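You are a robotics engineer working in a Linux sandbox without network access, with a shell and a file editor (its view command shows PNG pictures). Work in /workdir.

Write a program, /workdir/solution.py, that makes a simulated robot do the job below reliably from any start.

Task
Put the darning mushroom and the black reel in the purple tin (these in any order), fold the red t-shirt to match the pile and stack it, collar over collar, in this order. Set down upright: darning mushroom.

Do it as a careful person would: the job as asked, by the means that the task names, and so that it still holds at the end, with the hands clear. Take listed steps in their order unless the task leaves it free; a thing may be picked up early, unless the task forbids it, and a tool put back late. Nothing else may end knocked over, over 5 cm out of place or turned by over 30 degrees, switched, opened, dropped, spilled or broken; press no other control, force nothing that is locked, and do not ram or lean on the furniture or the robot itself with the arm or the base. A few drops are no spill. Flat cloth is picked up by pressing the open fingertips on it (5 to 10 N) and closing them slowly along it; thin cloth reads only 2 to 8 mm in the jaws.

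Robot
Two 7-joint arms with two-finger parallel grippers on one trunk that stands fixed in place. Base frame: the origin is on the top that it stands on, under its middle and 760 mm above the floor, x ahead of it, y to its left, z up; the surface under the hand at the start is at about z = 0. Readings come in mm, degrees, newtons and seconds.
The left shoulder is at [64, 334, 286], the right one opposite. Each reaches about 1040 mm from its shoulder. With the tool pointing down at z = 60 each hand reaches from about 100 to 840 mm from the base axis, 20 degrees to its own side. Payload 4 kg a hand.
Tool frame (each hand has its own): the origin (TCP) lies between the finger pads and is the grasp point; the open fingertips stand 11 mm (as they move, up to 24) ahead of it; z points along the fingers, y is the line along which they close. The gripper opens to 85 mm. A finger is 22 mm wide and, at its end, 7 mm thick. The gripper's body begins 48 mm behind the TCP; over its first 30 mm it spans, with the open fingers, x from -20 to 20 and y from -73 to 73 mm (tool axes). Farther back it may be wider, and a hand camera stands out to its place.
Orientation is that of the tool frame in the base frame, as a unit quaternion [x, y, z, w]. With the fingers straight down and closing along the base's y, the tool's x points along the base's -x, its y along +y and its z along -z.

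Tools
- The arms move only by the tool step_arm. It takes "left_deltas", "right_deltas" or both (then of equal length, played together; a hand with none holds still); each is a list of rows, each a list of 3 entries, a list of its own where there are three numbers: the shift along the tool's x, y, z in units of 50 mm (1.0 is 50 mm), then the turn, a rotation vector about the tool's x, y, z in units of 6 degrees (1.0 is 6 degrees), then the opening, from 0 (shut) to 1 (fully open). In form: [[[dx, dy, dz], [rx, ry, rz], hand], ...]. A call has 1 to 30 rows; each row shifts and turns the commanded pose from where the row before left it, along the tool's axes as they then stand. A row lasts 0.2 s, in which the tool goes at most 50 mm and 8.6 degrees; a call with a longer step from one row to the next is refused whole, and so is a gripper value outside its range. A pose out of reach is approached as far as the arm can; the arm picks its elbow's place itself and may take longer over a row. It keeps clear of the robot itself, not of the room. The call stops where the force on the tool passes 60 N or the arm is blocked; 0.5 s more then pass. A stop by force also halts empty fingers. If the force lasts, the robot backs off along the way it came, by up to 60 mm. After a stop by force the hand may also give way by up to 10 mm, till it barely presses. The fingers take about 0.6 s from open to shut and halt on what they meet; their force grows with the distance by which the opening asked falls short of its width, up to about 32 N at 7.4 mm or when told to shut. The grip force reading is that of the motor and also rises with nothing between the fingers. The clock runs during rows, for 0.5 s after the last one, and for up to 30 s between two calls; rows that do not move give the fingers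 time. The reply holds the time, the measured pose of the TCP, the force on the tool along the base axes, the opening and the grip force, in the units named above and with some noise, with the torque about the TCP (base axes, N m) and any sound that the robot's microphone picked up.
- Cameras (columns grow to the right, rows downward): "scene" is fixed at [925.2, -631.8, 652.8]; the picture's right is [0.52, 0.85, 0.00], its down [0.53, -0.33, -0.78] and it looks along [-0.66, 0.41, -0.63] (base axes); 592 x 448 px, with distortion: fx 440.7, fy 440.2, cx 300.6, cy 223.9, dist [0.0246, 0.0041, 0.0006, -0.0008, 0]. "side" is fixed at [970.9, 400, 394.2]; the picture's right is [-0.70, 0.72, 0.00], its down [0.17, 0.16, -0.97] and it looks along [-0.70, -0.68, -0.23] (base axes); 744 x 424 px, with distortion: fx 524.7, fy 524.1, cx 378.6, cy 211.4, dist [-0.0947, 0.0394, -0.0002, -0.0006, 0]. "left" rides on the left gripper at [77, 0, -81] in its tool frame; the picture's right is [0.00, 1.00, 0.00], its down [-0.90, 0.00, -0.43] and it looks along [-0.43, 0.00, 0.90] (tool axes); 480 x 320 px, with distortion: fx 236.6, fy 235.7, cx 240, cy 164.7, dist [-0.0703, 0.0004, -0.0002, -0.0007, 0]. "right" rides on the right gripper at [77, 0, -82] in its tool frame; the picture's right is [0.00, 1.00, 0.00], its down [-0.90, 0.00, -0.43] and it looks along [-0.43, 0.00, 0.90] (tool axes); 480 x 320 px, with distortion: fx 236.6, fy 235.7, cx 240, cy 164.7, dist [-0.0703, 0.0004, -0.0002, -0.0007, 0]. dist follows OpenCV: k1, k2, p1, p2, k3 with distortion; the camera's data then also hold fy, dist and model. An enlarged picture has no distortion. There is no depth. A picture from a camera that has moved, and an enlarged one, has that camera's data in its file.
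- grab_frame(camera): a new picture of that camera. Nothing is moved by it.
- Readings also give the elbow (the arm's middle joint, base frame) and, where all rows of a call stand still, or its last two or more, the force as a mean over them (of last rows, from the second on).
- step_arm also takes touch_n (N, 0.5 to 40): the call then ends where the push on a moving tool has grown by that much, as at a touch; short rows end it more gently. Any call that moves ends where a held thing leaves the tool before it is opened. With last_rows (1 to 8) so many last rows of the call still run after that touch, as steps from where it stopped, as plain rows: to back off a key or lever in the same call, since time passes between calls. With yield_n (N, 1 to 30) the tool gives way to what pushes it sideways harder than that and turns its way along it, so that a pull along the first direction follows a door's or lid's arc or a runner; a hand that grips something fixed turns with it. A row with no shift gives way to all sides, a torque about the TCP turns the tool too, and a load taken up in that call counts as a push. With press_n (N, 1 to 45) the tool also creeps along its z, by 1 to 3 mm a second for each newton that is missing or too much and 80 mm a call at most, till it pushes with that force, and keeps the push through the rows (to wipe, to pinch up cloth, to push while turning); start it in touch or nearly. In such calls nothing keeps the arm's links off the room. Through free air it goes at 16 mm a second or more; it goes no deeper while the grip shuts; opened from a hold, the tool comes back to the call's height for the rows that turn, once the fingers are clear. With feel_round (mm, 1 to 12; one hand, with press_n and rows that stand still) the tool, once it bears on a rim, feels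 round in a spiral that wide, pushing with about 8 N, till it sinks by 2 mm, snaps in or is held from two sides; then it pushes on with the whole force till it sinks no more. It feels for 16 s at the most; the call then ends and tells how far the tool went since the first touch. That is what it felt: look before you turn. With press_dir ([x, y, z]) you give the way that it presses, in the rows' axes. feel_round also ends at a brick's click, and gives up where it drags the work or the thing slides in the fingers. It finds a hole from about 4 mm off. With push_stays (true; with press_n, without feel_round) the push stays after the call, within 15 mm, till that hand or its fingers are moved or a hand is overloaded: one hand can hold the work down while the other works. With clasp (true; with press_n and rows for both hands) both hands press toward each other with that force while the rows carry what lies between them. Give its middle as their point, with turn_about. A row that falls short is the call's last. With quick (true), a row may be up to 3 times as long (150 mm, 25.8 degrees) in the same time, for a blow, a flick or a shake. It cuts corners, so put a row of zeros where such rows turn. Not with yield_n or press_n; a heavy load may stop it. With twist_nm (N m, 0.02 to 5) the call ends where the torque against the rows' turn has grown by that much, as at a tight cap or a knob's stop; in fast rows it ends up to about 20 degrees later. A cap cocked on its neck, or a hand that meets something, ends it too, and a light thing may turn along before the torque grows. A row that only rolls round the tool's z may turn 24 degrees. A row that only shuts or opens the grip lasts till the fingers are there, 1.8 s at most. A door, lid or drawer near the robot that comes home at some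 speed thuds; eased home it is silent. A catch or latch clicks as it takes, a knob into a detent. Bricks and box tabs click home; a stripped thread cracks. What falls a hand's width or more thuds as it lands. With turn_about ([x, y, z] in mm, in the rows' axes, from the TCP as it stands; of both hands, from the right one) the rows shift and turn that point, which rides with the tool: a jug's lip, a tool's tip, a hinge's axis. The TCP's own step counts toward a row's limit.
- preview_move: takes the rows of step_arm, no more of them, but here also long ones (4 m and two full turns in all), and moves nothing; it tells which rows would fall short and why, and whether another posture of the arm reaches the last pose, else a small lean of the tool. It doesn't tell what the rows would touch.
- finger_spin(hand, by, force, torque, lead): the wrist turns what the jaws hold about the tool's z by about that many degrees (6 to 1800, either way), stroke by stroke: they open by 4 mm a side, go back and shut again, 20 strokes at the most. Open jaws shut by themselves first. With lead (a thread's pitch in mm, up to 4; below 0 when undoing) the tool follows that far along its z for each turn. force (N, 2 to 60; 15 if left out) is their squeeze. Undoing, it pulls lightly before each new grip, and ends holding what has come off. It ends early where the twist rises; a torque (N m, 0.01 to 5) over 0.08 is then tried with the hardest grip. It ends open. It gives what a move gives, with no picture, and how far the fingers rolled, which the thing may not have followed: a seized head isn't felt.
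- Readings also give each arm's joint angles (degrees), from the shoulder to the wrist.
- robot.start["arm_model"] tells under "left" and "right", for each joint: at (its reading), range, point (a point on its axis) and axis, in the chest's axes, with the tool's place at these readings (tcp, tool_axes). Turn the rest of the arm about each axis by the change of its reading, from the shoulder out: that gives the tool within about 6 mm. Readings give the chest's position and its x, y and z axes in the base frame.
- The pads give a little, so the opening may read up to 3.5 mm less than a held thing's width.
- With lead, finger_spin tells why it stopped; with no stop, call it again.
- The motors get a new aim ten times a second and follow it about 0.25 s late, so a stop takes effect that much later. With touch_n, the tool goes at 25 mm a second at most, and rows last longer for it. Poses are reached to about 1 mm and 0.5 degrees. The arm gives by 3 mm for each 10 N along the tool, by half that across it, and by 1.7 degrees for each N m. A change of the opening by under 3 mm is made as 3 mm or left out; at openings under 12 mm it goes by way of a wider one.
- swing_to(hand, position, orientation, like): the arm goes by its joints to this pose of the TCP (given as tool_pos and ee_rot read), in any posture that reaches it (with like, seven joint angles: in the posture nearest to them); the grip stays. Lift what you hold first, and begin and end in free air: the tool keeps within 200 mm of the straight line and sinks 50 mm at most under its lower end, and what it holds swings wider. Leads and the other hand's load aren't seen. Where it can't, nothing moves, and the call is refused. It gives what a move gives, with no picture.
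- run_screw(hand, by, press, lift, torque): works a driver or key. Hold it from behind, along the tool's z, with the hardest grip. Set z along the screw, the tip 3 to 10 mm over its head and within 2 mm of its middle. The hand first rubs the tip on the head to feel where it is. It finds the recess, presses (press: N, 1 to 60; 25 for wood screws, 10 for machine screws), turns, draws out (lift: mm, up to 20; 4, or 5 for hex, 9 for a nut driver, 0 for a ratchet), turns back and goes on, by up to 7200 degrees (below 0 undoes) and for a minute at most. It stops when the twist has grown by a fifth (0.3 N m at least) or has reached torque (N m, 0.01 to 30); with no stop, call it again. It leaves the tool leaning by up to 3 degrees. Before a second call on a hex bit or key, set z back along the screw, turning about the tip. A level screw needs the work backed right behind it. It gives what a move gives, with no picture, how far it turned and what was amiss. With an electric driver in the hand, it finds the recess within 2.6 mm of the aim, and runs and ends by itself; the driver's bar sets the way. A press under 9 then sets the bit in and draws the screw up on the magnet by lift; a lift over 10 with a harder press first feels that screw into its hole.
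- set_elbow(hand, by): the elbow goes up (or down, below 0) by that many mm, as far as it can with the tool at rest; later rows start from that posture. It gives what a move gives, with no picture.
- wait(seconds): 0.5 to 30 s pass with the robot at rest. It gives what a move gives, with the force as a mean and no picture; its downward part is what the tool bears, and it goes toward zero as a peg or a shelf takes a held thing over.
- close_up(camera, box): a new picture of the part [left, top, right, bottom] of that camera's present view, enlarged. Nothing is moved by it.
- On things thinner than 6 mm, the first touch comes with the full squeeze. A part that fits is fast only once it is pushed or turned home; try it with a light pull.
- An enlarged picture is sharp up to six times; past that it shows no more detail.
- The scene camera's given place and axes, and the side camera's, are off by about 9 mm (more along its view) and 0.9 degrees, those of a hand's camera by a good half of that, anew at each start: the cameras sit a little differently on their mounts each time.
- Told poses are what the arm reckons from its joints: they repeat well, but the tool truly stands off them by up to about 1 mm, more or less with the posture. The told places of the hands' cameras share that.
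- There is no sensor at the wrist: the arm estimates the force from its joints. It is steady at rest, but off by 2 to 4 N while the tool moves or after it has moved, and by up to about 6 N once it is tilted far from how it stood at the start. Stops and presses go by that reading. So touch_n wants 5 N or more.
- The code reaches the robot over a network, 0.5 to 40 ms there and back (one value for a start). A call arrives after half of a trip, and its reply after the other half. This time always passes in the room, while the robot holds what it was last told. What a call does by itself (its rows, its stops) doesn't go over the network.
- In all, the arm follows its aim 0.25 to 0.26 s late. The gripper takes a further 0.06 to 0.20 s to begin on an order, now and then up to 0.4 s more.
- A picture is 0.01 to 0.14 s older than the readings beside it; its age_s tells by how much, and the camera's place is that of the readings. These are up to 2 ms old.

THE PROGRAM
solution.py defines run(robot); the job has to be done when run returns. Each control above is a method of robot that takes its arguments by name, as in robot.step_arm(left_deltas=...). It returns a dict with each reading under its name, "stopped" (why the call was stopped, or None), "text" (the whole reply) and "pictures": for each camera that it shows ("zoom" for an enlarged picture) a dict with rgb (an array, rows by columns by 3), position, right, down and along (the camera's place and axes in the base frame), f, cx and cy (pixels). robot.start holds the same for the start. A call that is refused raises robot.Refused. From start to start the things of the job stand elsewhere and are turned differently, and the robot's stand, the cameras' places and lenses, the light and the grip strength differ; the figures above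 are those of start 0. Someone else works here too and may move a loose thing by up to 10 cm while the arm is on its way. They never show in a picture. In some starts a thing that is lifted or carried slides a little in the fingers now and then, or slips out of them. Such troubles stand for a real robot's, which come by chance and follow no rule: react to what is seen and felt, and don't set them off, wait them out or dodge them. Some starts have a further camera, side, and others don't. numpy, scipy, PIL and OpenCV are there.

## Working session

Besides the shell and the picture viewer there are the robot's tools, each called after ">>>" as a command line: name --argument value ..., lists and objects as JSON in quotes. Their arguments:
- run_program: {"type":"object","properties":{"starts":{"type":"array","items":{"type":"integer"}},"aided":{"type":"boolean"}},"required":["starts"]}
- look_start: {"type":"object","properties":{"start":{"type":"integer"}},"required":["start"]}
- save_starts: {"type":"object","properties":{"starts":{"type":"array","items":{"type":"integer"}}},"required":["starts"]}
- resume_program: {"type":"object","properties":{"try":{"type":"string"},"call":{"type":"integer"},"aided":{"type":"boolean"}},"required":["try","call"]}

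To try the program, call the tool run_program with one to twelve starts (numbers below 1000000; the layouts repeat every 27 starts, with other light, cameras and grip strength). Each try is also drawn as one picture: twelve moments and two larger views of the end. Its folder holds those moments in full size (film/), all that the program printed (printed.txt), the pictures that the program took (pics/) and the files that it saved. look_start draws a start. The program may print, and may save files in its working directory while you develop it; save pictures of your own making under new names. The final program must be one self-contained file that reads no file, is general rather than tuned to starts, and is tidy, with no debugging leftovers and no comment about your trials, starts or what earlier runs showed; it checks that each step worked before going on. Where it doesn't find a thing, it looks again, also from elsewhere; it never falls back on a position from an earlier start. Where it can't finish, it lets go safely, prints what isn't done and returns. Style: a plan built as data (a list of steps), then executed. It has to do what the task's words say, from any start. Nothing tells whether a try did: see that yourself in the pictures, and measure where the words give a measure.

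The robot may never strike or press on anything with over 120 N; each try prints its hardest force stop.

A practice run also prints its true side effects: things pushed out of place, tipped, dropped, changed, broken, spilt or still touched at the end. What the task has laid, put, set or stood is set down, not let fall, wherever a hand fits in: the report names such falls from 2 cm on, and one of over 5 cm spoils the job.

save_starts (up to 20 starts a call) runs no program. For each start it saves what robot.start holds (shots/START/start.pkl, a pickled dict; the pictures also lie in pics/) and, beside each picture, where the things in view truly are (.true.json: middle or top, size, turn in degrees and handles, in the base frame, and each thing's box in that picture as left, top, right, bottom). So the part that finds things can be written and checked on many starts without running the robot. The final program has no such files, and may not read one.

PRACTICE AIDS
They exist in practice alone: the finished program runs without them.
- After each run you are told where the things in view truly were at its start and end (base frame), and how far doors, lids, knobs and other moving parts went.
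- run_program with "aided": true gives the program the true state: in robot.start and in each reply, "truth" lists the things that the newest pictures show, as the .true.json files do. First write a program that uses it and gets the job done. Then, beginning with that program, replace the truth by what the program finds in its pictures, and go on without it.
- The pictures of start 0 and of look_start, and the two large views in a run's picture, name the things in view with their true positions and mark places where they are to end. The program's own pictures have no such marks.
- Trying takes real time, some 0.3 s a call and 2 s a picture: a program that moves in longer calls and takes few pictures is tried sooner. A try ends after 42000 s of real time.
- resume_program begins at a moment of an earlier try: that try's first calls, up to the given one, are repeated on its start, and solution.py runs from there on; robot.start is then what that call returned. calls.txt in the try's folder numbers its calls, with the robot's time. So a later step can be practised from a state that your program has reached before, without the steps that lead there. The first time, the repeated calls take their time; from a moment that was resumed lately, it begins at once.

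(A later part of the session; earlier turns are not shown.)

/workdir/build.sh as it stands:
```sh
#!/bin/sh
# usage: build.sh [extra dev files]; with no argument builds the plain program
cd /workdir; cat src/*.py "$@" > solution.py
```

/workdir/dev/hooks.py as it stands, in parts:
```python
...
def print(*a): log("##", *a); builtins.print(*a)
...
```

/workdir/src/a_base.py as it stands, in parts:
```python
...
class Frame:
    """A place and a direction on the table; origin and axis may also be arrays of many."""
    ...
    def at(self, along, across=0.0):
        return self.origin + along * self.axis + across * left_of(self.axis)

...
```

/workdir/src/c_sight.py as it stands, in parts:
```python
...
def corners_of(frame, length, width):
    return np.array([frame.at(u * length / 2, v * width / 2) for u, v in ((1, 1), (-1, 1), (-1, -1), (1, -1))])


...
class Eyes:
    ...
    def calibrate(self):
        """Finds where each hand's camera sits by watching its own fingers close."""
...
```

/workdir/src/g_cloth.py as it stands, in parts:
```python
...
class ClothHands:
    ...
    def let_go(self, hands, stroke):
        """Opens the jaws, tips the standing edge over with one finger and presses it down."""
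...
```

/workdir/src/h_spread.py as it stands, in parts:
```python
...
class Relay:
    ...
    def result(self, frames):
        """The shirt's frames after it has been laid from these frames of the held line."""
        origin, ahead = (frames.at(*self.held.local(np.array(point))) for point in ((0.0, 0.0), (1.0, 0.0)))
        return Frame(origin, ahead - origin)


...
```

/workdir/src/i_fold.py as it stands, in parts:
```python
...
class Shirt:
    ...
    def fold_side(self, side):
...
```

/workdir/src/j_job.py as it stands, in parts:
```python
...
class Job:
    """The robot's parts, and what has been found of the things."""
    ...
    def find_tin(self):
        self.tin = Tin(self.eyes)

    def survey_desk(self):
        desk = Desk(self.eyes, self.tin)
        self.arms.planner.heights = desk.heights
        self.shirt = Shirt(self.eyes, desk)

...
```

```bash
cd /workdir && ./build.sh dev/hooks.py && sed -n 10,49p dev/mock.py; tail -8 dev/mock.py
```

```text
class Cloth:
    def __init__(s,centre,rng,state):
        P=[]
        for a,b in zip(POLY,np.roll(POLY,-1,0)):
            n=max(1,round(np.linalg.norm(b-a)/22)); P+=[a+(b-a)*k/n for k in range(n)]
        c=POLY.astype('f4')
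        P+=[(u,v+(i%2)*11) for i,u in enumerate(np.arange(0,440,19.)) for v in np.arange(-250,250,22.) if cv2.pointPolygonTest(c,(u,v+(i%2)*11),True)>12]
        s.uv=P=np.array(P); T=Delaunay(P).simplices; s.T=T=T[[cv2.pointPolygonTest(c,tuple(P[t].mean(0)),True)>0.5 for t in T]]
        E=np.unique(np.sort(np.r_[T[:,:2],T[:,1:],T[:,::2]],1),axis=0); s.groups=[]; E=list(map(tuple,E))
        while E:
            used=set(); g=[]; rest=[]
            for e in E:
                if e[0] in used or e[1] in used: rest.append(e)
                else: g.append(e); used|=set(e)
            g=np.array(g); s.groups.append((g[:,0],g[:,1],np.linalg.norm(P[g[:,0]]-P[g[:,1]],axis=1))); E=rest
        s.idx=[np.linalg.norm(P-k,axis=1).argmin() for k in((0,158),(0,-158),(335,-248),(335,248),(423,0))]
        X=P-[200,0]
        if state=='heap':
            for k in range(4):
                X=X-X.mean(0); n=R2(rng.uniform(0,360))[0]; d=X@n-rng.uniform(15,50); X=X-2*np.maximum(d,0)[:,None]*n
            X=X-X.mean(0)
        else: X=(X*[1,state[1]])@R2(state[0]).T
        s.X=np.c_[X+centre,np.zeros(len(X))]; s.pins={}
    def step(s,tips,ground):
        if not s.pins: return
        X=s.X; w=np.ones(len(X))
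        for h,(i,o) in s.pins.items(): X[i]=tips[h]+o; w[i]=0
        for it in range(3):
            old=X.copy(); g=ground(X); X[:,2]=np.where(w>0,np.maximum(X[:,2]-5,np.minimum(g,X[:,2]+3)),X[:,2])
            for k in range(4):
                for h,(i,o) in s.pins.items():
                    d=X-X[i[0]]; L=np.linalg.norm(d,axis=1)+1e-9; m=np.linalg.norm(s.uv-s.uv[i[0]],axis=1)*1.03+8
                    X-=d*(np.maximum(L-m,0)/L*w)[:,None]
                ww=w*np.where(X[:,2]<=g+.5,.25,1)
                for a,b,L0 in s.groups:
                    d=X[b]-X[a]; L=np.linalg.norm(d,axis=1)+1e-9; e=L-L0; e=np.where((e<0)&(ww[a]+ww[b]<.6),e*.05,np.where(e<0,e*.8,e))
                    c=d*(e/L/(ww[a]+ww[b]+1e-9))[:,None]; X[a]+=c*ww[a,None]; X[b]-=c*ww[b,None]
                X[:,2]=np.where(w>0,np.maximum(X[:,2],np.minimum(g,old[:,2]+3)),X[:,2])
            st=(X[:,2]<=g+.5)&(w>0); m=np.linalg.norm(X[st,:2]-old[st,:2],axis=1)+1e-9
            X[st,:2]=old[st,:2]+(X[st,:2]-old[st,:2])*(np.maximum(m-.8,0)/m)[:,None]
        p=s.cam(camera); H,W=p['rgb'].shape[:2]; assert 0<=box[0]<box[2]<=W and 0<=box[1]<box[3]<=H; k=W/(box[2]-box[0])
        p.update(f=p['f']*k,cx=(p['cx']-box[0])*k,cy=(p['cy']-box[1])*k); p.pop('dist'); p.pop('fy')
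        return dict(pictures={'zoom':s.render(p)},truth=s.truth())
if __name__=='__main__':
    i=int(sys.argv[1]); d=f'/workdir/mock/m_start{i}'; os.system(f'rm -rf {d}'); os.makedirs(d); os.chdir(d)
    import types; mod=types.ModuleType('sol'); sys.modules['sol']=mod; mod.MOCK=True
    exec(compile(open('/workdir/solution.py').read(),'/workdir/solution.py','exec'),mod.__dict__)
    m=Mock(i,eval(sys.argv[2]) if len(sys.argv)>2 else 'heap'); mod.MOCK_COLLAR=m.D[0]@[-1,0]; t=time.time(); mod.run(m); print('sim',round(m.t),'calls',m.calls,'wall',round(time.time()-t),m.worst)
```

```bash
cd /workdir && cat > dev/e6.py <<'E'

def experiment(robot):
    job = Job(robot)
    job.eyes.calibrate(); job.find_tin(); job.survey_desk()
    sh = job.shirt; P = sh.spreader.placer
    r = min((r for r in P.relays if r.finishes), key=lambda r: P.rankings[r][0][0]); fr = r.result(P.rankings[r][0][1])
    m = robot.r; c = [v for v in vars(m).values() if hasattr(v, "uv")][0]
    def put(uv): c.X = np.c_[fr.at(uv[:, :1], uv[:, 1:]), np.zeros(len(uv))]
    uv = c.uv.copy(); uv[:, 1] = np.where(np.abs(uv[:, 1]) > 94, np.sign(uv[:, 1]) * 188 - uv[:, 1], uv[:, 1]); put(uv)
    sh.frame = fr; sh.expected = corners_of(Frame(fr.at(220), fr.axis), 440, 190)
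    for f in (lambda: sh.fold_side(1), lambda: sh.fold_side(-1), sh.fold_hem, 0, sh.stack):
        if f == 0:
            uv[:, 0] = np.where(uv[:, 0] < 211, 422 - uv[:, 0], uv[:, 0]); put(uv); sh.frame = fr; continue
        try: f()
        except Trouble as e: print(e); job.let_go()
_run = experiment
E
./build.sh dev/hooks.py dev/e6.py; (timeout 250 python3 dev/mock.py 1 "(0,1)" > /tmp/m1 2>&1 &  timeout 250 python3 dev/mock.py 0 "(45,1)" > /tmp/m0 2>&1; wait); cat /tmp/m1 /tmp/m0 | tail -20; grep -hv "^  \.\|PREVIEW\|CORR" mock/m_start1/log.txt | cut -c1-200 | tail -32
```

```text
the folded shirt is not of the pile's size
sim 78 calls 40 wall 43 {'short': 0, 'near': np.float64(130.5099677521287)}
the folded shirt is not of the pile's size
sim 75 calls 39 wall 34 {'short': 0, 'near': np.float64(146.74761932606017)}
CAL {'left': [0, 0, 0], 'right': [0, 0, 0]}
NECK p008_pile_zright.pkl -0.0 true face 
NECK p008_pile_zright.pkl 0.032 true face 
DESK [406, 282] 1 [235, 194] true None None places 695
PLACER cpu 33.4 least 13.7
STEP fold_side 1
LOOK p011_look_right.pkl t=12.0 wall=38 spread 0.51 truth [[130, -251, 0], [178, -287, 0], [302, 37, 0], [399, -33, 0], [402, 73, 0]] 0 0
STEP fold_side -1
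LOOK p012_look_right.pkl t=14.2 wall=39 spread 0.50 truth [[130, -251, 0], [178, -287, 0], [302, 37, 0], [399, -33, 0], [402, 73, 0]] 0 0
STEP fold_hem
LOOK p013_look_right.pkl t=16.4 wall=39 spread 0.50 truth [[130, -251, 0], [178, -287, 0], [302, 37, 0], [399, -33, 0], [402, 73, 0]] 0 0
FOLDED 430 [[2, -90], [435, 90]] pile [[-328, -592], [56, -160]] area 749 ridges 0.12
   -> [154, -269] 54 [[2, -90], [435, 90]] fill 0.96
CHOSE cost 13.8 span 0 left [109, -204] in 74 -> [324, 94, 23] right [230, -292] in 74 -> [445, 6, 23] stroke 54 cpu 0.2
LOOK p016_look_right.pkl t=44.2 wall=40 spread 0.25 truth [[278, 48, 0], [420, -38, 0], [302, 37, 0], [399, -33, 0], [402, 73, 0]] 0 0
FOLDED 235 [[203, -90], [433, 88]] pile [[-201, -427], [56, -161]] area 383 ridges 0.09
   -> [155, -270] 54 [[203, -89], [433, 89]] fill 0.94
STEP stack
NECK p019_pile_zleft.pkl -0.0 true face 
NECK p019_pile_zleft.pkl 0.037 true face 
LOOK p020_look_right.pkl t=51.5 wall=41 spread 0.25 truth [[378, 90, 0], [426, 55, 0], [302, 37, 0], [399, -33, 0], [402, 73, 0]] 0 0
FOLDED 236 [[214, -88], [436, 90]] pile [[-196, -419], [60, -156]] area 372 ridges 0.12
   -> [154, -269] 54 [[214, -89], [436, 89]] fill 0.94
CHOSE cost 5.2 span 0 left [324, 95] in -141 -> [333, 353, 74] right [446, 8] in -126 -> [335, 203, 73] stroke -179 cpu 0.4
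LOOK p023_look_right.pkl t=77.3 wall=43 spread 0.18 truth [[382, 352, 51], [361, 204, 51], [511, 233, 51], [513, 336, 51], [378, 266, 51]] 0 0
FOLDED 236 [[209, -88], [391, 95]] pile [[-69, -95], [113, 88]] area 279 ridges 0.13
## the folded shirt is not of the pile's size
END t 78.0 wall 43
```

```bash
cd /workdir && ./build.sh dev/hooks.py && cp -r src /tmp/src_015
```

```text
(no output)
```

>>> run_program --starts '[0,1,2,3,4,5,6,7,8,11,12,16]' --aided true

```text
start 0: the program ran to its end; ended at 644 s after 415 calls; force stops 0; side effects: child tee is still touched; picture: runs/015_start0/film.png
truly, at the start (base frame, mm): darning mushroom middle [199.0, -119.0, 41.0], turned 135.0 degrees; purple tin top [311.0, -191.0, 13.0], turned 135.0 degrees; black reel middle [221.0, -47.0, 29.0], turned 135.0 degrees; red t-shirt middle [683.0, -362.0, 32.0], its own corners (two of the hem, then the upper outer ends) [[736.0, -303.0, 1.0], [691.0, -360.0, 1.0], [579.0, -328.0, 1.0], [776.0, -378.0, 1.0]], the middle of its top edge [608.0, -406.0, 5.0], 20% lying open; bottle cap middle [351.0, -717.0, 185.0], turned 147.0 degrees; folded yellow t-shirt middle [441.0, -11.0, 40.0], turned 136.0 degrees; water bottle middle [351.0, -717.0, 94.0], turned 147.0 degrees; folded teal t-shirt middle [436.0, -5.0, 19.0], turned 134.0 degrees; white pile board middle [438.0, -7.0, 5.0], turned 135.0 degrees; crumpled tissue middle [320.0, -629.0, 8.0], its own corners [[343.0, -640.0, 0.0], [324.0, -607.0, 0.0], [301.0, -620.0, 0.0], [315.0, -656.0, 0.0]], 56% lying open; butterfly ornament middle [111.0, -741.0, 295.0], turned 135.0 degrees; tub lid middle [339.0, -834.0, 115.0], turned 139.0 degrees; purple tin middle [311.0, -191.0, 27.0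], turned 135.0 degrees; bead loop middle [456.0, -751.0, 5.0], turned to 0.0 degrees (shut -35.0, open 35.0); door key middle [491.0, -755.0, 7.0], turned to 0.0 degrees (shut -35.0, open 35.0); blue door tag middle [511.0, -753.0, 4.0], turned to -0.0 degrees (shut -35.0, open 35.0)
truly, at the end (base frame, mm): darning mushroom middle [334.0, -215.0, 45.0], turned 135.0 degrees; purple tin top [311.0, -191.0, 13.0], turned 135.0 degrees; black reel middle [289.0, -169.0, 33.0], turned 136.0 degrees; red t-shirt middle [646.0, -404.0, 4.0], its own corners (two of the hem, then the upper outer ends) [[374.0, -396.0, 2.0], [537.0, -176.0, 13.0], [861.0, -255.0, 9.0], [600.0, -660.0, 2.0]], the middle of its top edge [807.0, -502.0, 2.0], 94% lying open; folded yellow t-shirt middle [441.0, -11.0, 40.0], turned 136.0 degrees; white pile board middle [438.0, -7.0, 5.0], turned 135.0 degrees; folded teal t-shirt middle [436.0, -5.0, 19.0], turned 134.0 degrees; purple tin middle [311.0, -191.0, 27.0], turned 135.0 degrees; crumpled tissue middle [320.0, -629.0, 8.0], its own corners [[343.0, -640.0, 0.0], [324.0, -607.0, 0.0], [301.0, -620.0, 0.0], [315.0, -656.0, 0.0]], 56% lying open; small work board middle [272.0, -152.0, 5.0], turned 135.0 degrees; water bottle middle [351.0, -717.0, 94.0], turned 147.0 degrees; bottle cap middle [351.0, -717.0, 185.0], turned 147.0 degrees; tissue pack middle [210.0, -715.0, 26.0]; bead loop middle [456.0, -751.0, 5.0], turned to 0.0 degrees (shut -35.0, open 35.0); door key middle [491.0, -755.0, 7.0], turned to 0.0 degrees (shut -35.0, open 35.0); blue door tag middle [511.0, -753.0, 4.0], turned to -0.0 degrees (shut -35.0, open 35.0)
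truly, parts that move: bead loop turns from -35 (shut) to 35 (open) degrees: 0 at the start, 0 to 0 on the way, 0 at the end; door key turns from -35 (shut) to 35 (open) degrees: 0 at the start, 0 to 0 on the way, 0 at the end; blue door tag turns from -35 (shut) to 35 (open) degrees: -0 at the start, -0 to -0 on the way, -0 at the end; black door tag turns from -35 (shut) to 35 (open) degrees: -0 at the start, -0 to -0 on the way, -0 at the end; key fob turns from -35 (shut) to 35 (open) degrees: -0 at the start, -0 to -0 on the way, -0 at the end; cellar key turns from -35 (shut) to 35 (open) degrees: 0 at the start, 0 to 0 on the way, 0 at the end
stack the shirt on the pile: the folded shirt is not of the pile's size
^^^^^^^^^^^^^^^^^^^^^^^^^^^^^^^^^^^^^^^
                         for share in np.arange(1, 6) / 5))
                         ^^^^^^^^^^^^^^^^^^^^^^^^^^^^^^^^^^
  File "solution.py", line 459, in move
    self.reply = self.robot.step_arm(**self.deltas(part), **options)
                 ~~~~~~~~~~~~~~~~~~~^^^^^^^^^^^^^^^^^^^^^^^^^^^^^^^^
  File "solution.py", line 1967, in step_arm
    if time.time() - DEV["t0"] > DEV.get("limit", 8400): raise RuntimeError("dev time limit")
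                                                         ^^^^^^^^^^^^^^^^^^^^^^^^^^^^^^^^^^^^
RuntimeError: dev time limit

start 1: the program ran to its end; ended at 669 s after 430 calls; force stops 0; side effects: child tee is still touched; picture: runs/015_start1/film.png
truly, at the start (base frame, mm): darning mushroom middle [157.0, 375.0, 41.0], turned 90.0 degrees; purple tin top [185.0, 245.0, 13.0], turned 90.0 degrees; black reel middle [223.0, 410.0, 29.0], turned 90.0 degrees; red t-shirt middle [333.0, -121.0, 32.0], its own corners (two of the hem, then the upper outer ends) [[254.0, -125.0, 1.0], [326.0, -116.0, 1.0], [382.0, -219.0, 1.0], [278.0, -44.0, 1.0]], the middle of its top edge [417.0, -143.0, 5.0], 20% lying open; folded yellow t-shirt middle [404.0, 280.0, 40.0], turned 91.0 degrees; folded teal t-shirt middle [405.0, 288.0, 19.0], turned 89.0 degrees; white pile board middle [405.0, 285.0, 5.0], turned 90.0 degrees; wrist strap middle [224.0, 630.0, 2.0]; small work board middle [185.0, 300.0, 5.0], turned 90.0 degrees; charging cable plug middle [175.0, 648.0, 3.0], turned 126.0 degrees; purple tin middle [185.0, 245.0, 27.0], turned 90.0 degrees
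truly, at the end (base frame, mm): darning mushroom middle [186.0, 210.0, 45.0], turned 90.0 degrees; purple tin top [185.0, 245.0, 13.0], turned 90.0 degrees; black reel middle [183.0, 274.0, 33.0], turned 105.0 degrees; red t-shirt middle [312.0, -153.0, 20.0], its own corners (two of the hem, then the upper outer ends) [[75.0, -197.0, 75.0], [226.0, -336.0, 5.0], [510.0, -309.0, 10.0], [290.0, 76.0, 100.0]], the middle of its top edge [479.0, -51.0, 5.0], 82% lying open; purple tin middle [185.0, 245.0, 27.0], turned 90.0 degrees; blue door tag middle [-71.0, -294.0, 4.0], turned to -0.0 degrees (shut -35.0, open 35.0); bead loop middle [-108.0, -254.0, 5.0], turned to 0.0 degrees (shut -35.0, open 35.0); water bottle middle [-159.0, -155.0, 94.0], turned 102.0 degrees; folded yellow t-shirt middle [404.0, 280.0, 40.0], turned 91.0 degrees; crumpled tissue middle [-118.0, -71.0, 8.0], its own corners [[-110.0, -95.0, 0.0], [-100.0, -59.0, 0.0], [-125.0, -51.0, 0.0], [-141.0, -87.0, 0.0]], 56% lying open; black door tag middle [-97.0, -311.0, 2.0], turned to -0.0 degrees (shut -35.0, open 35.0); bottle cap middle [-159.0, -155.0, 185.0], turned 102.0 degrees; folded teal t-shirt middle [405.0, 288.0, 19.0], turned 89.0 degrees; white pile board middle [405.0, 285.0, 5.0], turned 90.0 degrees; small work board middle [185.0, 300.0, 5.0], turned 90.0 degrees; key fob middle [-159.0, -304.0, 7.0], turned to -0.0 degrees (shut -35.0, open 35.0)
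truly, parts that move: blue door tag turns from -35 (shut) to 35 (open) degrees: -0 at the start, -0 to -0 on the way, -0 at the end; black door tag turns from -35 (shut) to 35 (open) degrees: -0 at the start, -0 to -0 on the way, -0 at the end; door key turns from -35 (shut) to 35 (open) degrees: 0 at the start, 0 to 0 on the way, 0 at the end; bead loop turns from -35 (shut) to 35 (open) degrees: 0 at the start, 0 to 0 on the way, 0 at the end; key fob turns from -35 (shut) to 35 (open) degrees: -0 at the start, -0 to -0 on the way, -0 at the end; remote plus key slides from 0 (shut) to 2 (open) mm: -0 at the start, -0 to -0 on the way, -0 at the end; cellar key turns from -35 (shut) to 35 (open) degrees: 0 at the start, 0 to 0 on the way, 0 at the end
fold up the shirt's hem: the hem lies out of reach
spread the shirt face down: the cloth does not come into the fingers
Aim(pose[:3] + np.r_[widening * way, 0], pose[YAW], liked=pose[TILT])
        for (hand, pose), way in zip(arms.pose.items(), (1, -1))})[0], step=5, touch_n=5)
  File "solution.py", line 459, in move
    self.reply = self.robot.step_arm(**self.deltas(part), **options)
                 ~~~~~~~~~~~~~~~~~~~^^^^^^^^^^^^^^^^^^^^^^^^^^^^^^^^
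  File "solution.py", line 1967, in step_arm
    if time.time() - DEV["t0"] > DEV.get("limit", 8400): raise RuntimeError("dev time limit")
                                                         ^^^^^^^^^^^^^^^^^^^^^^^^^^^^^^^^^^^^
RuntimeError: dev time limit

start 2: the program ran to its end; ended at 712 s after 488 calls; force stops 0; side effects: child tee is still touched; picture: runs/015_start2/film.png
truly, at the start (base frame, mm): darning mushroom middle [157.0, 375.0, 41.0], turned 90.0 degrees; purple tin top [185.0, 245.0, 13.0], turned 90.0 degrees; black reel middle [223.0, 410.0, 29.0], turned 90.0 degrees; red t-shirt middle [327.0, -139.0, 32.0], its own corners (two of the hem, then the upper outer ends) [[406.0, -134.0, 1.0], [334.0, -143.0, 1.0], [278.0, -41.0, 1.0], [382.0, -216.0, 1.0]], the middle of its top edge [243.0, -117.0, 5.0], 20% lying open; folded yellow t-shirt middle [405.0, 260.0, 40.0], turned 91.0 degrees; folded teal t-shirt middle [406.0, 269.0, 19.0], turned 89.0 degrees; white pile board middle [406.0, 265.0, 5.0], turned 90.0 degrees; purple tin middle [185.0, 245.0, 27.0], turned 90.0 degrees; wrist strap middle [224.0, 630.0, 2.0]; small work board middle [185.0, 300.0, 5.0], turned 90.0 degrees; charging cable plug middle [175.0, 648.0, 3.0], turned 126.0 degrees
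truly, at the end (base frame, mm): darning mushroom middle [188.0, 213.0, 45.0], turned 91.0 degrees; purple tin top [185.0, 245.0, 13.0], turned 90.0 degrees; black reel middle [185.0, 276.0, 33.0], turned 91.0 degrees; red t-shirt middle [253.0, -397.0, 13.0], its own corners (two of the hem, then the upper outer ends) [[295.0, -306.0, 2.0], [247.0, -161.0, 16.0], [303.0, -516.0, 39.0], [158.0, -577.0, 5.0]], the middle of its top edge [306.0, -518.0, 1.0], 45% lying open; blue shorts middle [431.0, -541.0, 31.0], its own corners (two of the hem, then the upper outer ends) [[480.0, -557.0, 1.0], [438.0, -441.0, 1.0], [397.0, -490.0, 1.0], [400.0, -534.0, 1.0]], the middle of its top edge [338.0, -571.0, 5.0], 26% lying open; blue door tag middle [-71.0, -294.0, 4.0], turned to -0.0 degrees (shut -35.0, open 35.0); black door tag middle [-97.0, -311.0, 2.0], turned to -0.0 degrees (shut -35.0, open 35.0); cellar key middle [-80.0, -296.0, 1.0], turned to 0.0 degrees (shut -35.0, open 35.0); door key middle [-87.0, -281.0, 7.0], turned to 0.0 degrees (shut -35.0, open 35.0); bunch of keys middle [-117.0, -294.0, 4.0], turned 90.0 degrees; key fob middle [-159.0, -304.0, 7.0], turned to -0.0 degrees (shut -35.0, open 35.0); bead loop middle [-108.0, -254.0, 5.0], turned to 0.0 degrees (shut -35.0, open 35.0); purple tin middle [185.0, 245.0, 27.0], turned 90.0 degrees; folded yellow t-shirt middle [405.0, 260.0, 40.0], turned 91.0 degrees; white pile board middle [406.0, 265.0, 5.0], turned 90.0 degrees; folded teal t-shirt middle [406.0, 269.0, 19.0], turned 89.0 degrees
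truly, parts that move: blue door tag turns from -35 (shut) to 35 (open) degrees: -0 at the start, -0 to -0 on the way, -0 at the end; door key turns from -35 (shut) to 35 (open) degrees: 0 at the start, 0 to 0 on the way, 0 at the end; bead loop turns from -35 (shut) to 35 (open) degrees: 0 at the start, 0 to 0 on the way, 0 at the end; black door tag turns from -35 (shut) to 35 (open) degrees: -0 at the start, -0 to -0 on the way, -0 at the end; key fob turns from -35 (shut) to 35 (open) degrees: -0 at the start, -0 to -0 on the way, -0 at the end; cellar key turns from -35 (shut) to 35 (open) degrees: 0 at the start, 0 to 0 on the way, 0 at the end
fold up the shirt's hem: the cloth is not where it was seen
fold up the shirt's hem: the cloth is not where it was seen
fold up the shirt's hem: the folded shirt is not of the pile's size
^^^^
  File "solution.py", line 436, in come_down
    self.move({hand: poses[hand]}, step=5, touch_n=10)
    ~~~~~~~~~^^^^^^^^^^^^^^^^^^^^^^^^^^^^^^^^^^^^^^^^^
  File "solution.py", line 459, in move
    self.reply = self.robot.step_arm(**self.deltas(part), **options)
                 ~~~~~~~~~~~~~~~~~~~^^^^^^^^^^^^^^^^^^^^^^^^^^^^^^^^
  File "solution.py", line 1967, in step_arm
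    if time.time() - DEV["t0"] > DEV.get("limit", 8400): raise RuntimeError("dev time limit")
                                                         ^^^^^^^^^^^^^^^^^^^^^^^^^^^^^^^^^^^^
RuntimeError: dev time limit

start 3: the program ran to its end; ended at 659 s after 438 calls; force stops 0; side effects: child tee is still touched; picture: runs/015_start3/film.png
truly, at the start (base frame, mm): darning mushroom middle [242.0, -165.0, 41.0], turned 133.0 degrees; purple tin top [351.0, -242.0, 13.0], turned 133.0 degrees; black reel middle [267.0, -95.0, 29.0], turned 133.0 degrees; red t-shirt middle [674.0, -345.0, 32.0], its own corners (two of the hem, then the upper outer ends) [[622.0, -404.0, 1.0], [666.0, -347.0, 1.0], [779.0, -379.0, 1.0], [581.0, -329.0, 1.0]], the middle of its top edge [749.0, -301.0, 5.0], 20% lying open; bottle cap middle [351.0, -717.0, 185.0], turned 147.0 degrees; folded yellow t-shirt middle [446.0, -8.0, 40.0], turned 135.0 degrees; folded teal t-shirt middle [441.0, 0.0, 19.0], turned 132.0 degrees; water bottle middle [351.0, -717.0, 94.0], turned 147.0 degrees; crumpled tissue middle [320.0, -629.0, 8.0], its own corners [[343.0, -640.0, 0.0], [324.0, -607.0, 0.0], [301.0, -620.0, 0.0], [315.0, -656.0, 0.0]], 56% lying open; white pile board middle [444.0, -3.0, 5.0], turned 134.0 degrees; purple tin middle [351.0, -242.0, 27.0], turned 133.0 degrees; butterfly ornament middle [111.0, -741.0, 295.0], turned 135.0 degrees; small work board middle [314.0, -202.0, 5.0], turned 133.0 degrees; aerial cable end middle [-10.0, -599.0, 363.0]; tissue pack middle [210.0, -715.0, 26.0]; tub lid middle [339.0, -834.0, 115.0], turned 139.0 degrees
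truly, at the end (base frame, mm): darning mushroom middle [379.0, -252.0, 32.0], turned 18.0 degrees; purple tin top [348.0, -244.0, 13.0], turned 132.0 degrees; black reel middle [366.0, -291.0, 33.0], turned -112.0 degrees; red t-shirt middle [557.0, -343.0, 14.0], its own corners (two of the hem, then the upper outer ends) [[522.0, -562.0, 8.0], [453.0, -509.0, 14.0], [557.0, -287.0, 46.0], [551.0, -376.0, 5.0]], the middle of its top edge [665.0, -182.0, 3.0], 34% lying open; blue door tag middle [511.0, -753.0, 4.0], turned to -0.0 degrees (shut -35.0, open 35.0); door key middle [491.0, -755.0, 7.0], turned to 0.0 degrees (shut -35.0, open 35.0); bead loop middle [456.0, -751.0, 5.0], turned to 0.0 degrees (shut -35.0, open 35.0); cellar key middle [506.0, -761.0, 1.0], turned to 0.0 degrees (shut -35.0, open 35.0); crumpled tissue middle [320.0, -629.0, 8.0], its own corners [[343.0, -640.0, 0.0], [324.0, -607.0, 0.0], [301.0, -620.0, 0.0], [315.0, -656.0, 0.0]], 56% lying open; black door tag middle [505.0, -784.0, 2.0], turned to -0.0 degrees (shut -35.0, open 35.0); bunch of keys middle [479.0, -786.0, 4.0], turned 135.0 degrees; water bottle middle [351.0, -717.0, 94.0], turned 147.0 degrees; folded yellow t-shirt middle [446.0, -8.0, 40.0], turned 135.0 degrees; key fob middle [456.0, -822.0, 7.0], turned to -0.0 degrees (shut -35.0, open 35.0); white pile board middle [444.0, -3.0, 5.0], turned 134.0 degrees; folded teal t-shirt middle [441.0, 0.0, 19.0], turned 132.0 degrees
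truly, parts that move: blue door tag turns from -35 (shut) to 35 (open) degrees: -0 at the start, -0 to -0 on the way, -0 at the end; door key turns from -35 (shut) to 35 (open) degrees: 0 at the start, 0 to 0 on the way, 0 at the end; bead loop turns from -35 (shut) to 35 (open) degrees: 0 at the start, 0 to 0 on the way, 0 at the end; cellar key turns from -35 (shut) to 35 (open) degrees: 0 at the start, 0 to 0 on the way, 0 at the end; black door tag turns from -35 (shut) to 35 (open) degrees: -0 at the start, -0 to -0 on the way, -0 at the end; key fob turns from -35 (shut) to 35 (open) degrees: -0 at the start, -0 to -0 on the way, -0 at the end; remote plus key slides from 0 (shut) to 2 (open) mm: -0 at the start, -0 to -0 on the way, -0 at the end
fold up the shirt's hem: the folded shirt is not square
n.py", line 430, in carry
    self.move(*self.planner.ease(self.pose, waypoints), step=step)
    ~~~~~~~~~^^^^^^^^^^^^^^^^^^^^^^^^^^^^^^^^^^^^^^^^^^^^^^^^^^^^^
  File "solution.py", line 459, in move
    self.reply = self.robot.step_arm(**self.deltas(part), **options)
                 ~~~~~~~~~~~~~~~~~~~^^^^^^^^^^^^^^^^^^^^^^^^^^^^^^^^
  File "solution.py", line 1967, in step_arm
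    if time.time() - DEV["t0"] > DEV.get("limit", 8400): raise RuntimeError("dev time limit")
                                                         ^^^^^^^^^^^^^^^^^^^^^^^^^^^^^^^^^^^^
RuntimeError: dev time limit

start 4: the program ran to its end; ended at 689 s after 445 calls; force stops 0; side effects: child tee is still touched; picture: runs/015_start4/film.png
truly, at the start (base frame, mm): darning mushroom middle [199.0, -119.0, 41.0], turned 135.0 degrees; purple tin top [311.0, -191.0, 13.0], turned 135.0 degrees; black reel middle [221.0, -47.0, 29.0], turned 135.0 degrees; red t-shirt middle [683.0, -362.0, 32.0], its own corners (two of the hem, then the upper outer ends) [[736.0, -303.0, 1.0], [691.0, -360.0, 1.0], [579.0, -328.0, 1.0], [776.0, -378.0, 1.0]], the middle of its top edge [608.0, -406.0, 5.0], 20% lying open; bottle cap middle [351.0, -717.0, 185.0], turned 147.0 degrees; water bottle middle [351.0, -717.0, 94.0], turned 147.0 degrees; folded yellow t-shirt middle [424.0, 10.0, 40.0], turned 138.0 degrees; butterfly ornament middle [111.0, -741.0, 295.0], turned 135.0 degrees; crumpled tissue middle [320.0, -629.0, 8.0], its own corners [[343.0, -640.0, 0.0], [324.0, -607.0, 0.0], [301.0, -620.0, 0.0], [315.0, -656.0, 0.0]], 56% lying open; folded teal t-shirt middle [418.0, 14.0, 19.0], turned 136.0 degrees; white pile board middle [421.0, 15.0, 5.0], turned 137.0 degrees; aerial cable end middle [-10.0, -599.0, 363.0]; tub lid middle [339.0, -834.0, 115.0], turned 139.0 degrees; purple tin middle [311.0, -191.0, 27.0], turned 135.0 degrees; tissue pack middle [210.0, -715.0, 26.0]; small work board middle [272.0, -152.0, 5.0], turned 135.0 degrees
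truly, at the end (base frame, mm): darning mushroom middle [333.0, -216.0, 45.0], turned 135.0 degrees; purple tin top [311.0, -191.0, 13.0], turned 135.0 degrees; black reel middle [288.0, -169.0, 33.0], turned 135.0 degrees; red t-shirt middle [457.0, 36.0, 53.0], its own corners (two of the hem, then the upper outer ends) [[435.0, -85.0, 100.0], [306.0, 37.0, 31.0], [564.0, 101.0, -60.0], [455.0, -4.0, 58.0]], the middle of its top edge [471.0, -45.0, 85.0], 32% lying open; folded yellow t-shirt middle [424.0, 10.0, 40.0], turned 138.0 degrees; folded teal t-shirt middle [418.0, 14.0, 19.0], turned 136.0 degrees; white pile board middle [421.0, 15.0, 5.0], turned 137.0 degrees; purple tin middle [311.0, -191.0, 27.0], turned 135.0 degrees; small work board middle [272.0, -152.0, 5.0], turned 135.0 degrees; wrist strap middle [67.0, 109.0, 2.0]; charging cable plug middle [19.0, 87.0, 3.0], turned 171.0 degrees; thread spool middle [56.0, -201.0, 12.0], turned -151.0 degrees; power bank middle [-54.0, 109.0, 12.0], turned 124.0 degrees
truly, parts that move: bead loop turns from -35 (shut) to 35 (open) degrees: 0 at the start, 0 to 0 on the way, 0 at the end; door key turns from -35 (shut) to 35 (open) degrees: 0 at the start, 0 to 0 on the way, 0 at the end; blue door tag turns from -35 (shut) to 35 (open) degrees: -0 at the start, -0 to -0 on the way, -0 at the end; cellar key turns from -35 (shut) to 35 (open) degrees: 0 at the start, 0 to 0 on the way, 0 at the end; black door tag turns from -35 (shut) to 35 (open) degrees: -0 at the start, -0 to -0 on the way, -0 at the end; key fob turns from -35 (shut) to 35 (open) degrees: -0 at the start, -0 to -0 on the way, -0 at the end
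^^^^^^^^^^^^^^^^^^^^^^^^^^^^^^^^^^^^^^^^^^^^^^^^^^^^^^^^^
                     for share, up, gap in steps))
                     ^^^^^^^^^^^^^^^^^^^^^^^^^^^^^
  File "solution.py", line 459, in move
    self.reply = self.robot.step_arm(**self.deltas(part), **options)
                 ~~~~~~~~~~~~~~~~~~~^^^^^^^^^^^^^^^^^^^^^^^^^^^^^^^^
  File "solution.py", line 1967, in step_arm
    if time.time() - DEV["t0"] > DEV.get("limit", 8400): raise RuntimeError("dev time limit")
                                                         ^^^^^^^^^^^^^^^^^^^^^^^^^^^^^^^^^^^^
RuntimeError: dev time limit

start 5: the program ran to its end; ended at 694 s after 443 calls; force stops 0; side effects: none; picture: runs/015_start5/film.png
truly, at the start (base frame, mm): darning mushroom middle [157.0, 375.0, 41.0], turned 90.0 degrees; purple tin top [185.0, 245.0, 13.0], turned 90.0 degrees; black reel middle [223.0, 410.0, 29.0], turned 90.0 degrees; red t-shirt middle [333.0, -121.0, 32.0], its own corners (two of the hem, then the upper outer ends) [[254.0, -125.0, 1.0], [326.0, -116.0, 1.0], [382.0, -219.0, 1.0], [278.0, -44.0, 1.0]], the middle of its top edge [417.0, -143.0, 5.0], 20% lying open; folded yellow t-shirt middle [404.0, 280.0, 40.0], turned 91.0 degrees; wrist strap middle [224.0, 630.0, 2.0]; folded teal t-shirt middle [405.0, 289.0, 19.0], turned 89.0 degrees; white pile board middle [405.0, 285.0, 5.0], turned 90.0 degrees; charging cable plug middle [175.0, 648.0, 3.0], turned 126.0 degrees; power bank middle [139.0, 715.0, 12.0], turned 80.0 degrees; purple tin middle [185.0, 245.0, 27.0], turned 90.0 degrees
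truly, at the end (base frame, mm): darning mushroom middle [187.0, 210.0, 45.0], turned 90.0 degrees; purple tin top [185.0, 245.0, 13.0], turned 90.0 degrees; black reel middle [187.0, 277.0, 33.0], turned 92.0 degrees; red t-shirt middle [326.0, -155.0, 7.0], its own corners (two of the hem, then the upper outer ends) [[68.0, -192.0, 5.0], [284.0, -387.0, 6.0], [557.0, -253.0, 1.0], [313.0, 60.0, 9.0]], the middle of its top edge [418.0, -129.0, 7.0], 77% lying open
truly, parts that move: cream card box lid turns from 90 (shut) to 0 (open) degrees: 0 at the start, 0 to 0 on the way, 0 at the end; cream card box back wall turns from 90 (shut) to 0 (open) degrees: -0 at the start, -0 to -0 on the way, -0 at the end; cream card box right lid wing turns from 90 (shut) to 0 (open) degrees: 0 at the start, 0 to 0 on the way, 0 at the end; cream card box right back ear turns from 90 (shut) to 0 (open) degrees: 0 at the start, 0 to 0 on the way, 0 at the end; blue door tag turns from -35 (shut) to 35 (open) degrees: -0 at the start, -0 to -0 on the way, -0 at the end; door key turns from -35 (shut) to 35 (open) degrees: 0 at the start, 0 to 0 on the way, 0 at the end; bead loop turns from -35 (shut) to 35 (open) degrees: 0 at the start, 0 to 0 on the way, 0 at the end; cream card box inner wall turns from 90 (shut) to 0 (open) degrees: -0 at the start, -0 to -0 on the way, -0 at the end
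fold up the shirt's hem: the cloth does not come into the fingers
fold up the shirt's hem: the folded shirt is not square
spread the shirt face down: the cloth does not come into the fingers
spread the shirt face down: the cloth does not come into the fingers
el({hand: pose}, sight=sight)
    ~~~~~~~~~~~~~~~~^^^^^^^^^^^^^^^^^^^^^^^^^^^
  File "solution.py", line 398, in travel
    self.move(goal)
    ~~~~~~~~~^^^^^^
  File "solution.py", line 459, in move
    self.reply = self.robot.step_arm(**self.deltas(part), **options)
                 ~~~~~~~~~~~~~~~~~~~^^^^^^^^^^^^^^^^^^^^^^^^^^^^^^^^
  File "solution.py", line 1967, in step_arm
    if time.time() - DEV["t0"] > DEV.get("limit", 8400): raise RuntimeError("dev time limit")
                                                         ^^^^^^^^^^^^^^^^^^^^^^^^^^^^^^^^^^^^
RuntimeError: dev time limit

start 6: the program ran to its end; ended at 666 s after 436 calls; force stops 0; side effects: none; picture: runs/015_start6/film.png
truly, at the start (base frame, mm): darning mushroom middle [157.0, 375.0, 41.0], turned 90.0 degrees; purple tin top [185.0, 245.0, 13.0], turned 90.0 degrees; black reel middle [223.0, 410.0, 29.0], turned 90.0 degrees; red t-shirt middle [330.0, -143.0, 35.0], its own corners (two of the hem, then the upper outer ends) [[323.0, -187.0, 1.0], [303.0, -137.0, 2.0], [320.0, -27.0, 1.0], [388.0, -183.0, 1.0]], the middle of its top edge [331.0, -114.0, 56.0], 18% lying open; folded yellow t-shirt middle [404.0, 280.0, 40.0], turned 91.0 degrees; folded teal t-shirt middle [405.0, 288.0, 19.0], turned 89.0 degrees; white pile board middle [405.0, 285.0, 5.0], turned 90.0 degrees; wrist strap middle [224.0, 630.0, 2.0]; small work board middle [185.0, 300.0, 5.0], turned 90.0 degrees; charging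 cable plug middle [175.0, 648.0, 3.0], turned 126.0 degrees; purple tin middle [185.0, 245.0, 27.0], turned 90.0 degrees
truly, at the end (base frame, mm): darning mushroom middle [189.0, 212.0, 45.0], turned 90.0 degrees; purple tin top [185.0, 245.0, 13.0], turned 90.0 degrees; black reel middle [186.0, 275.0, 33.0], turned 92.0 degrees; red t-shirt middle [310.0, -158.0, 6.0], its own corners (two of the hem, then the upper outer ends) [[42.0, -207.0, 2.0], [238.0, -382.0, 2.0], [531.0, -259.0, 9.0], [223.0, 94.0, 6.0]], the middle of its top edge [454.0, -30.0, 2.0], 91% lying open; bottle cap middle [-159.0, -155.0, 185.0], turned 102.0 degrees; water bottle middle [-159.0, -155.0, 94.0], turned 102.0 degrees; purple tin middle [185.0, 245.0, 27.0], turned 90.0 degrees; blue door tag middle [-71.0, -294.0, 4.0], turned to -0.0 degrees (shut -35.0, open 35.0); door key middle [-87.0, -281.0, 7.0], turned to 0.0 degrees (shut -35.0, open 35.0); bead loop middle [-108.0, -254.0, 5.0], turned to 0.0 degrees (shut -35.0, open 35.0); black door tag middle [-97.0, -311.0, 2.0], turned to -0.0 degrees (shut -35.0, open 35.0); crumpled tissue middle [-118.0, -71.0, 8.0], its own corners [[-110.0, -95.0, 0.0], [-100.0, -59.0, 0.0], [-125.0, -51.0, 0.0], [-141.0, -87.0, 0.0]], 56% lying open; bunch of keys middle [-117.0, -294.0, 4.0], turned 90.0 degrees; small work board middle [185.0, 300.0, 5.0], turned 90.0 degrees; key fob middle [-159.0, -304.0, 7.0], turned to -0.0 degrees (shut -35.0, open 35.0); tub lid middle [-250.0, -230.0, 115.0], turned 94.0 degrees
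truly, parts that move: bead loop turns from -35 (shut) to 35 (open) degrees: 0 at the start, 0 to 0 on the way, 0 at the end; door key turns from -35 (shut) to 35 (open) degrees: 0 at the start, 0 to 0 on the way, 0 at the end; blue door tag turns from -35 (shut) to 35 (open) degrees: -0 at the start, -0 to -0 on the way, -0 at the end; black door tag turns from -35 (shut) to 35 (open) degrees: -0 at the start, -0 to -0 on the way, -0 at the end; key fob turns from -35 (shut) to 35 (open) degrees: -0 at the start, -0 to -0 on the way, -0 at the end; cellar key turns from -35 (shut) to 35 (open) degrees: 0 at the start, 0 to 0 on the way, 0 at the end
pinches] + move.path)
    ~~~~~~~~~~~~~~~~^^^^^^^^^^^^^^^^^^^^^^^^^^^^^^^^^^^
  File "solution.py", line 398, in travel
    self.move(goal)
    ~~~~~~~~~^^^^^^
  File "solution.py", line 459, in move
    self.reply = self.robot.step_arm(**self.deltas(part), **options)
                 ~~~~~~~~~~~~~~~~~~~^^^^^^^^^^^^^^^^^^^^^^^^^^^^^^^^
  File "solution.py", line 1967, in step_arm
    if time.time() - DEV["t0"] > DEV.get("limit", 8400): raise RuntimeError("dev time limit")
                                                         ^^^^^^^^^^^^^^^^^^^^^^^^^^^^^^^^^^^^
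RuntimeError: dev time limit

start 7: the program ran to its end; ended at 664 s after 463 calls; force stops 0; side effects: none; picture: runs/015_start7/film.png
truly, at the start (base frame, mm): darning mushroom middle [157.0, 375.0, 41.0], turned 90.0 degrees; purple tin top [185.0, 245.0, 13.0], turned 90.0 degrees; black reel middle [223.0, 410.0, 29.0], turned 90.0 degrees; red t-shirt middle [333.0, -121.0, 32.0], its own corners (two of the hem, then the upper outer ends) [[254.0, -125.0, 1.0], [326.0, -116.0, 1.0], [382.0, -219.0, 1.0], [278.0, -44.0, 1.0]], the middle of its top edge [417.0, -143.0, 5.0], 20% lying open; folded yellow t-shirt middle [404.0, 280.0, 40.0], turned 91.0 degrees; folded teal t-shirt middle [405.0, 289.0, 19.0], turned 89.0 degrees; white pile board middle [405.0, 285.0, 5.0], turned 90.0 degrees; purple tin middle [185.0, 245.0, 27.0], turned 90.0 degrees; wrist strap middle [224.0, 630.0, 2.0]; small work board middle [185.0, 300.0, 5.0], turned 90.0 degrees
truly, at the end (base frame, mm): darning mushroom middle [191.0, 215.0, 45.0], turned 91.0 degrees; purple tin top [185.0, 245.0, 13.0], turned 90.0 degrees; black reel middle [187.0, 275.0, 33.0], turned 105.0 degrees; red t-shirt middle [426.0, -128.0, 14.0], its own corners (two of the hem, then the upper outer ends) [[533.0, -146.0, 13.0], [527.0, -82.0, 9.0], [420.0, -98.0, 24.0], [465.0, -159.0, 17.0]], the middle of its top edge [523.0, -99.0, 5.0], 27% lying open; folded yellow t-shirt middle [404.0, 280.0, 40.0], turned 91.0 degrees; folded teal t-shirt middle [405.0, 289.0, 19.0], turned 89.0 degrees; white pile board middle [405.0, 285.0, 5.0], turned 90.0 degrees; purple tin middle [185.0, 245.0, 27.0], turned 90.0 degrees
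truly, parts that move: cream card box right lid wing turns from 90 (shut) to 0 (open) degrees: 0 at the start, 0 to 0 on the way, 0 at the end; cream card box right back ear turns from 90 (shut) to 0 (open) degrees: 0 at the start, 0 to 0 on the way, 0 at the end; blue door tag turns from -35 (shut) to 35 (open) degrees: -0 at the start, -0 to -0 on the way, -0 at the end; door key turns from -35 (shut) to 35 (open) degrees: 0 at the start, 0 to 0 on the way, 0 at the end; bead loop turns from -35 (shut) to 35 (open) degrees: 0 at the start, 0 to 0 on the way, 0 at the end; black door tag turns from -35 (shut) to 35 (open) degrees: -0 at the start, -0 to -0 on the way, -0 at the end; key fob turns from -35 (shut) to 35 (open) degrees: -0 at the start, -0 to -0 on the way, -0 at the end; cellar key turns from -35 (shut) to 35 (open) degrees: 0 at the start, 0 to 0 on the way, 0 at the end
avel({hand: pose}, sight=sight)
    ~~~~~~~~~~~~~~~~^^^^^^^^^^^^^^^^^^^^^^^^^^^
  File "solution.py", line 391, in travel
    self.move(low)
    ~~~~~~~~~^^^^^
  File "solution.py", line 459, in move
    self.reply = self.robot.step_arm(**self.deltas(part), **options)
                 ~~~~~~~~~~~~~~~~~~~^^^^^^^^^^^^^^^^^^^^^^^^^^^^^^^^
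  File "solution.py", line 1967, in step_arm
    if time.time() - DEV["t0"] > DEV.get("limit", 8400): raise RuntimeError("dev time limit")
                                                         ^^^^^^^^^^^^^^^^^^^^^^^^^^^^^^^^^^^^
RuntimeError: dev time limit

start 8: the program ran to its end; ended at 681 s after 441 calls; force stops 0; side effects: child tee is still touched; picture: runs/015_start8/film.png
truly, at the start (base frame, mm): darning mushroom middle [199.0, -119.0, 41.0], turned 135.0 degrees; purple tin top [311.0, -191.0, 13.0], turned 135.0 degrees; black reel middle [221.0, -47.0, 29.0], turned 135.0 degrees; red t-shirt middle [688.0, -363.0, 35.0], its own corners (two of the hem, then the upper outer ends) [[714.0, -398.0, 1.0], [665.0, -377.0, 2.0], [600.0, -288.0, 1.0], [757.0, -350.0, 1.0]], the middle of its top edge [668.0, -341.0, 56.0], 18% lying open; bottle cap middle [351.0, -717.0, 185.0], turned 147.0 degrees; water bottle middle [351.0, -717.0, 94.0], turned 147.0 degrees; folded yellow t-shirt middle [443.0, -7.0, 40.0], turned 134.0 degrees; butterfly ornament middle [111.0, -741.0, 295.0], turned 135.0 degrees; folded teal t-shirt middle [437.0, 1.0, 19.0], turned 132.0 degrees; crumpled tissue middle [320.0, -629.0, 8.0], its own corners [[343.0, -640.0, 0.0], [324.0, -607.0, 0.0], [301.0, -620.0, 0.0], [315.0, -656.0, 0.0]], 56% lying open; white pile board middle [441.0, -3.0, 5.0], turned 133.0 degrees; tub lid middle [339.0, -834.0, 115.0], turned 139.0 degrees; aerial cable end middle [-10.0, -599.0, 363.0]; purple tin middle [311.0, -191.0, 27.0], turned 135.0 degrees; tissue pack middle [210.0, -715.0, 26.0]; small work board middle [272.0, -152.0, 5.0], turned 135.0 degrees
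truly, at the end (base frame, mm): darning mushroom middle [333.0, -215.0, 45.0], turned 139.0 degrees; black reel middle [287.0, -170.0, 33.0], turned 135.0 degrees; red t-shirt middle [664.0, -355.0, 6.0], its own corners (two of the hem, then the upper outer ends) [[690.0, -107.0, 21.0], [916.0, -281.0, 6.0], [754.0, -552.0, 1.0], [459.0, -311.0, 1.0]], the middle of its top edge [543.0, -516.0, 2.0], 89% lying open; purple tin middle [311.0, -191.0, 27.0], turned 135.0 degrees; small work board middle [272.0, -152.0, 5.0], turned 135.0 degrees; folded yellow t-shirt middle [443.0, -7.0, 40.0], turned 134.0 degrees; folded teal t-shirt middle [437.0, 1.0, 19.0], turned 132.0 degrees; white pile board middle [441.0, -3.0, 5.0], turned 133.0 degrees; crumpled tissue middle [322.0, -622.0, 8.0], its own corners [[345.0, -634.0, 0.0], [327.0, -601.0, 0.0], [303.0, -612.0, 0.0], [317.0, -649.0, 0.0]], 56% lying open; cream card box front wall middle [434.0, -342.0, -341.0], turned to -0.0 degrees (shut 90.0, open 0.0); cream card box wall top middle [455.0, -363.0, -341.0], turned to -0.0 degrees (shut 90.0, open 0.0); cream card box inner wall middle [475.0, -383.0, -341.0], turned to -0.0 degrees (shut 90.0, open 0.0); cream card box right front ear middle [521.0, -256.0, -341.0], turned to -0.0 degrees (shut 90.0, open 0.0); cream card box middle [351.0, -259.0, -341.0], turned 45.0 degrees; cream card box right side middle [438.0, -173.0, -341.0], turned to 0.0 degrees (shut 90.0, open 0.0); ribbon reel middle [619.0, -416.0, -329.0], turned 135.0 degrees
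truly, parts that move: bead loop turns from -35 (shut) to 35 (open) degrees: 0 at the start, 0 to 0 on the way, 0 at the end; door key turns from -35 (shut) to 35 (open) degrees: 0 at the start, 0 to 0 on the way, 0 at the end; blue door tag turns from -35 (shut) to 35 (open) degrees: -0 at the start, -0 to -0 on the way, -0 at the end; cream card box right front ear turns from 90 (shut) to 0 (open) degrees: -0 at the start, -0 to -0 on the way, -0 at the end; cream card box inner wall turns from 90 (shut) to 0 (open) degrees: -0 at the start, -0 to -0 on the way, -0 at the end; cream card box wall top turns from 90 (shut) to 0 (open) degrees: -0 at the start, -0 to -0 on the way, -0 at the end; cream card box front wall turns from 90 (shut) to 0 (open) degrees: -0 at the start, -0 to -0 on the way, -0 at the end; cream card box right side turns from 90 (shut) to 0 (open) degrees: 0 at the start, 0 to 0 on the way, 0 at the end
stand the darning mushroom in the tin: stopped in row 5 (left hand): the held thing left the tool; the commanded pose is now the measured one
stack the shirt on the pile: the folded shirt is not of the pile's size
n.py", line 430, in carry
    self.move(*self.planner.ease(self.pose, waypoints), step=step)
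    ~~~~~~~~~^^^^^^^^^^^^^^^^^^^^^^^^^^^^^^^^^^^^^^^^^^^^^^^^^^^^^
  File "solution.py", line 459, in move
    self.reply = self.robot.step_arm(**self.deltas(part), **options)
                 ~~~~~~~~~~~~~~~~~~~^^^^^^^^^^^^^^^^^^^^^^^^^^^^^^^^
  File "solution.py", line 1967, in step_arm
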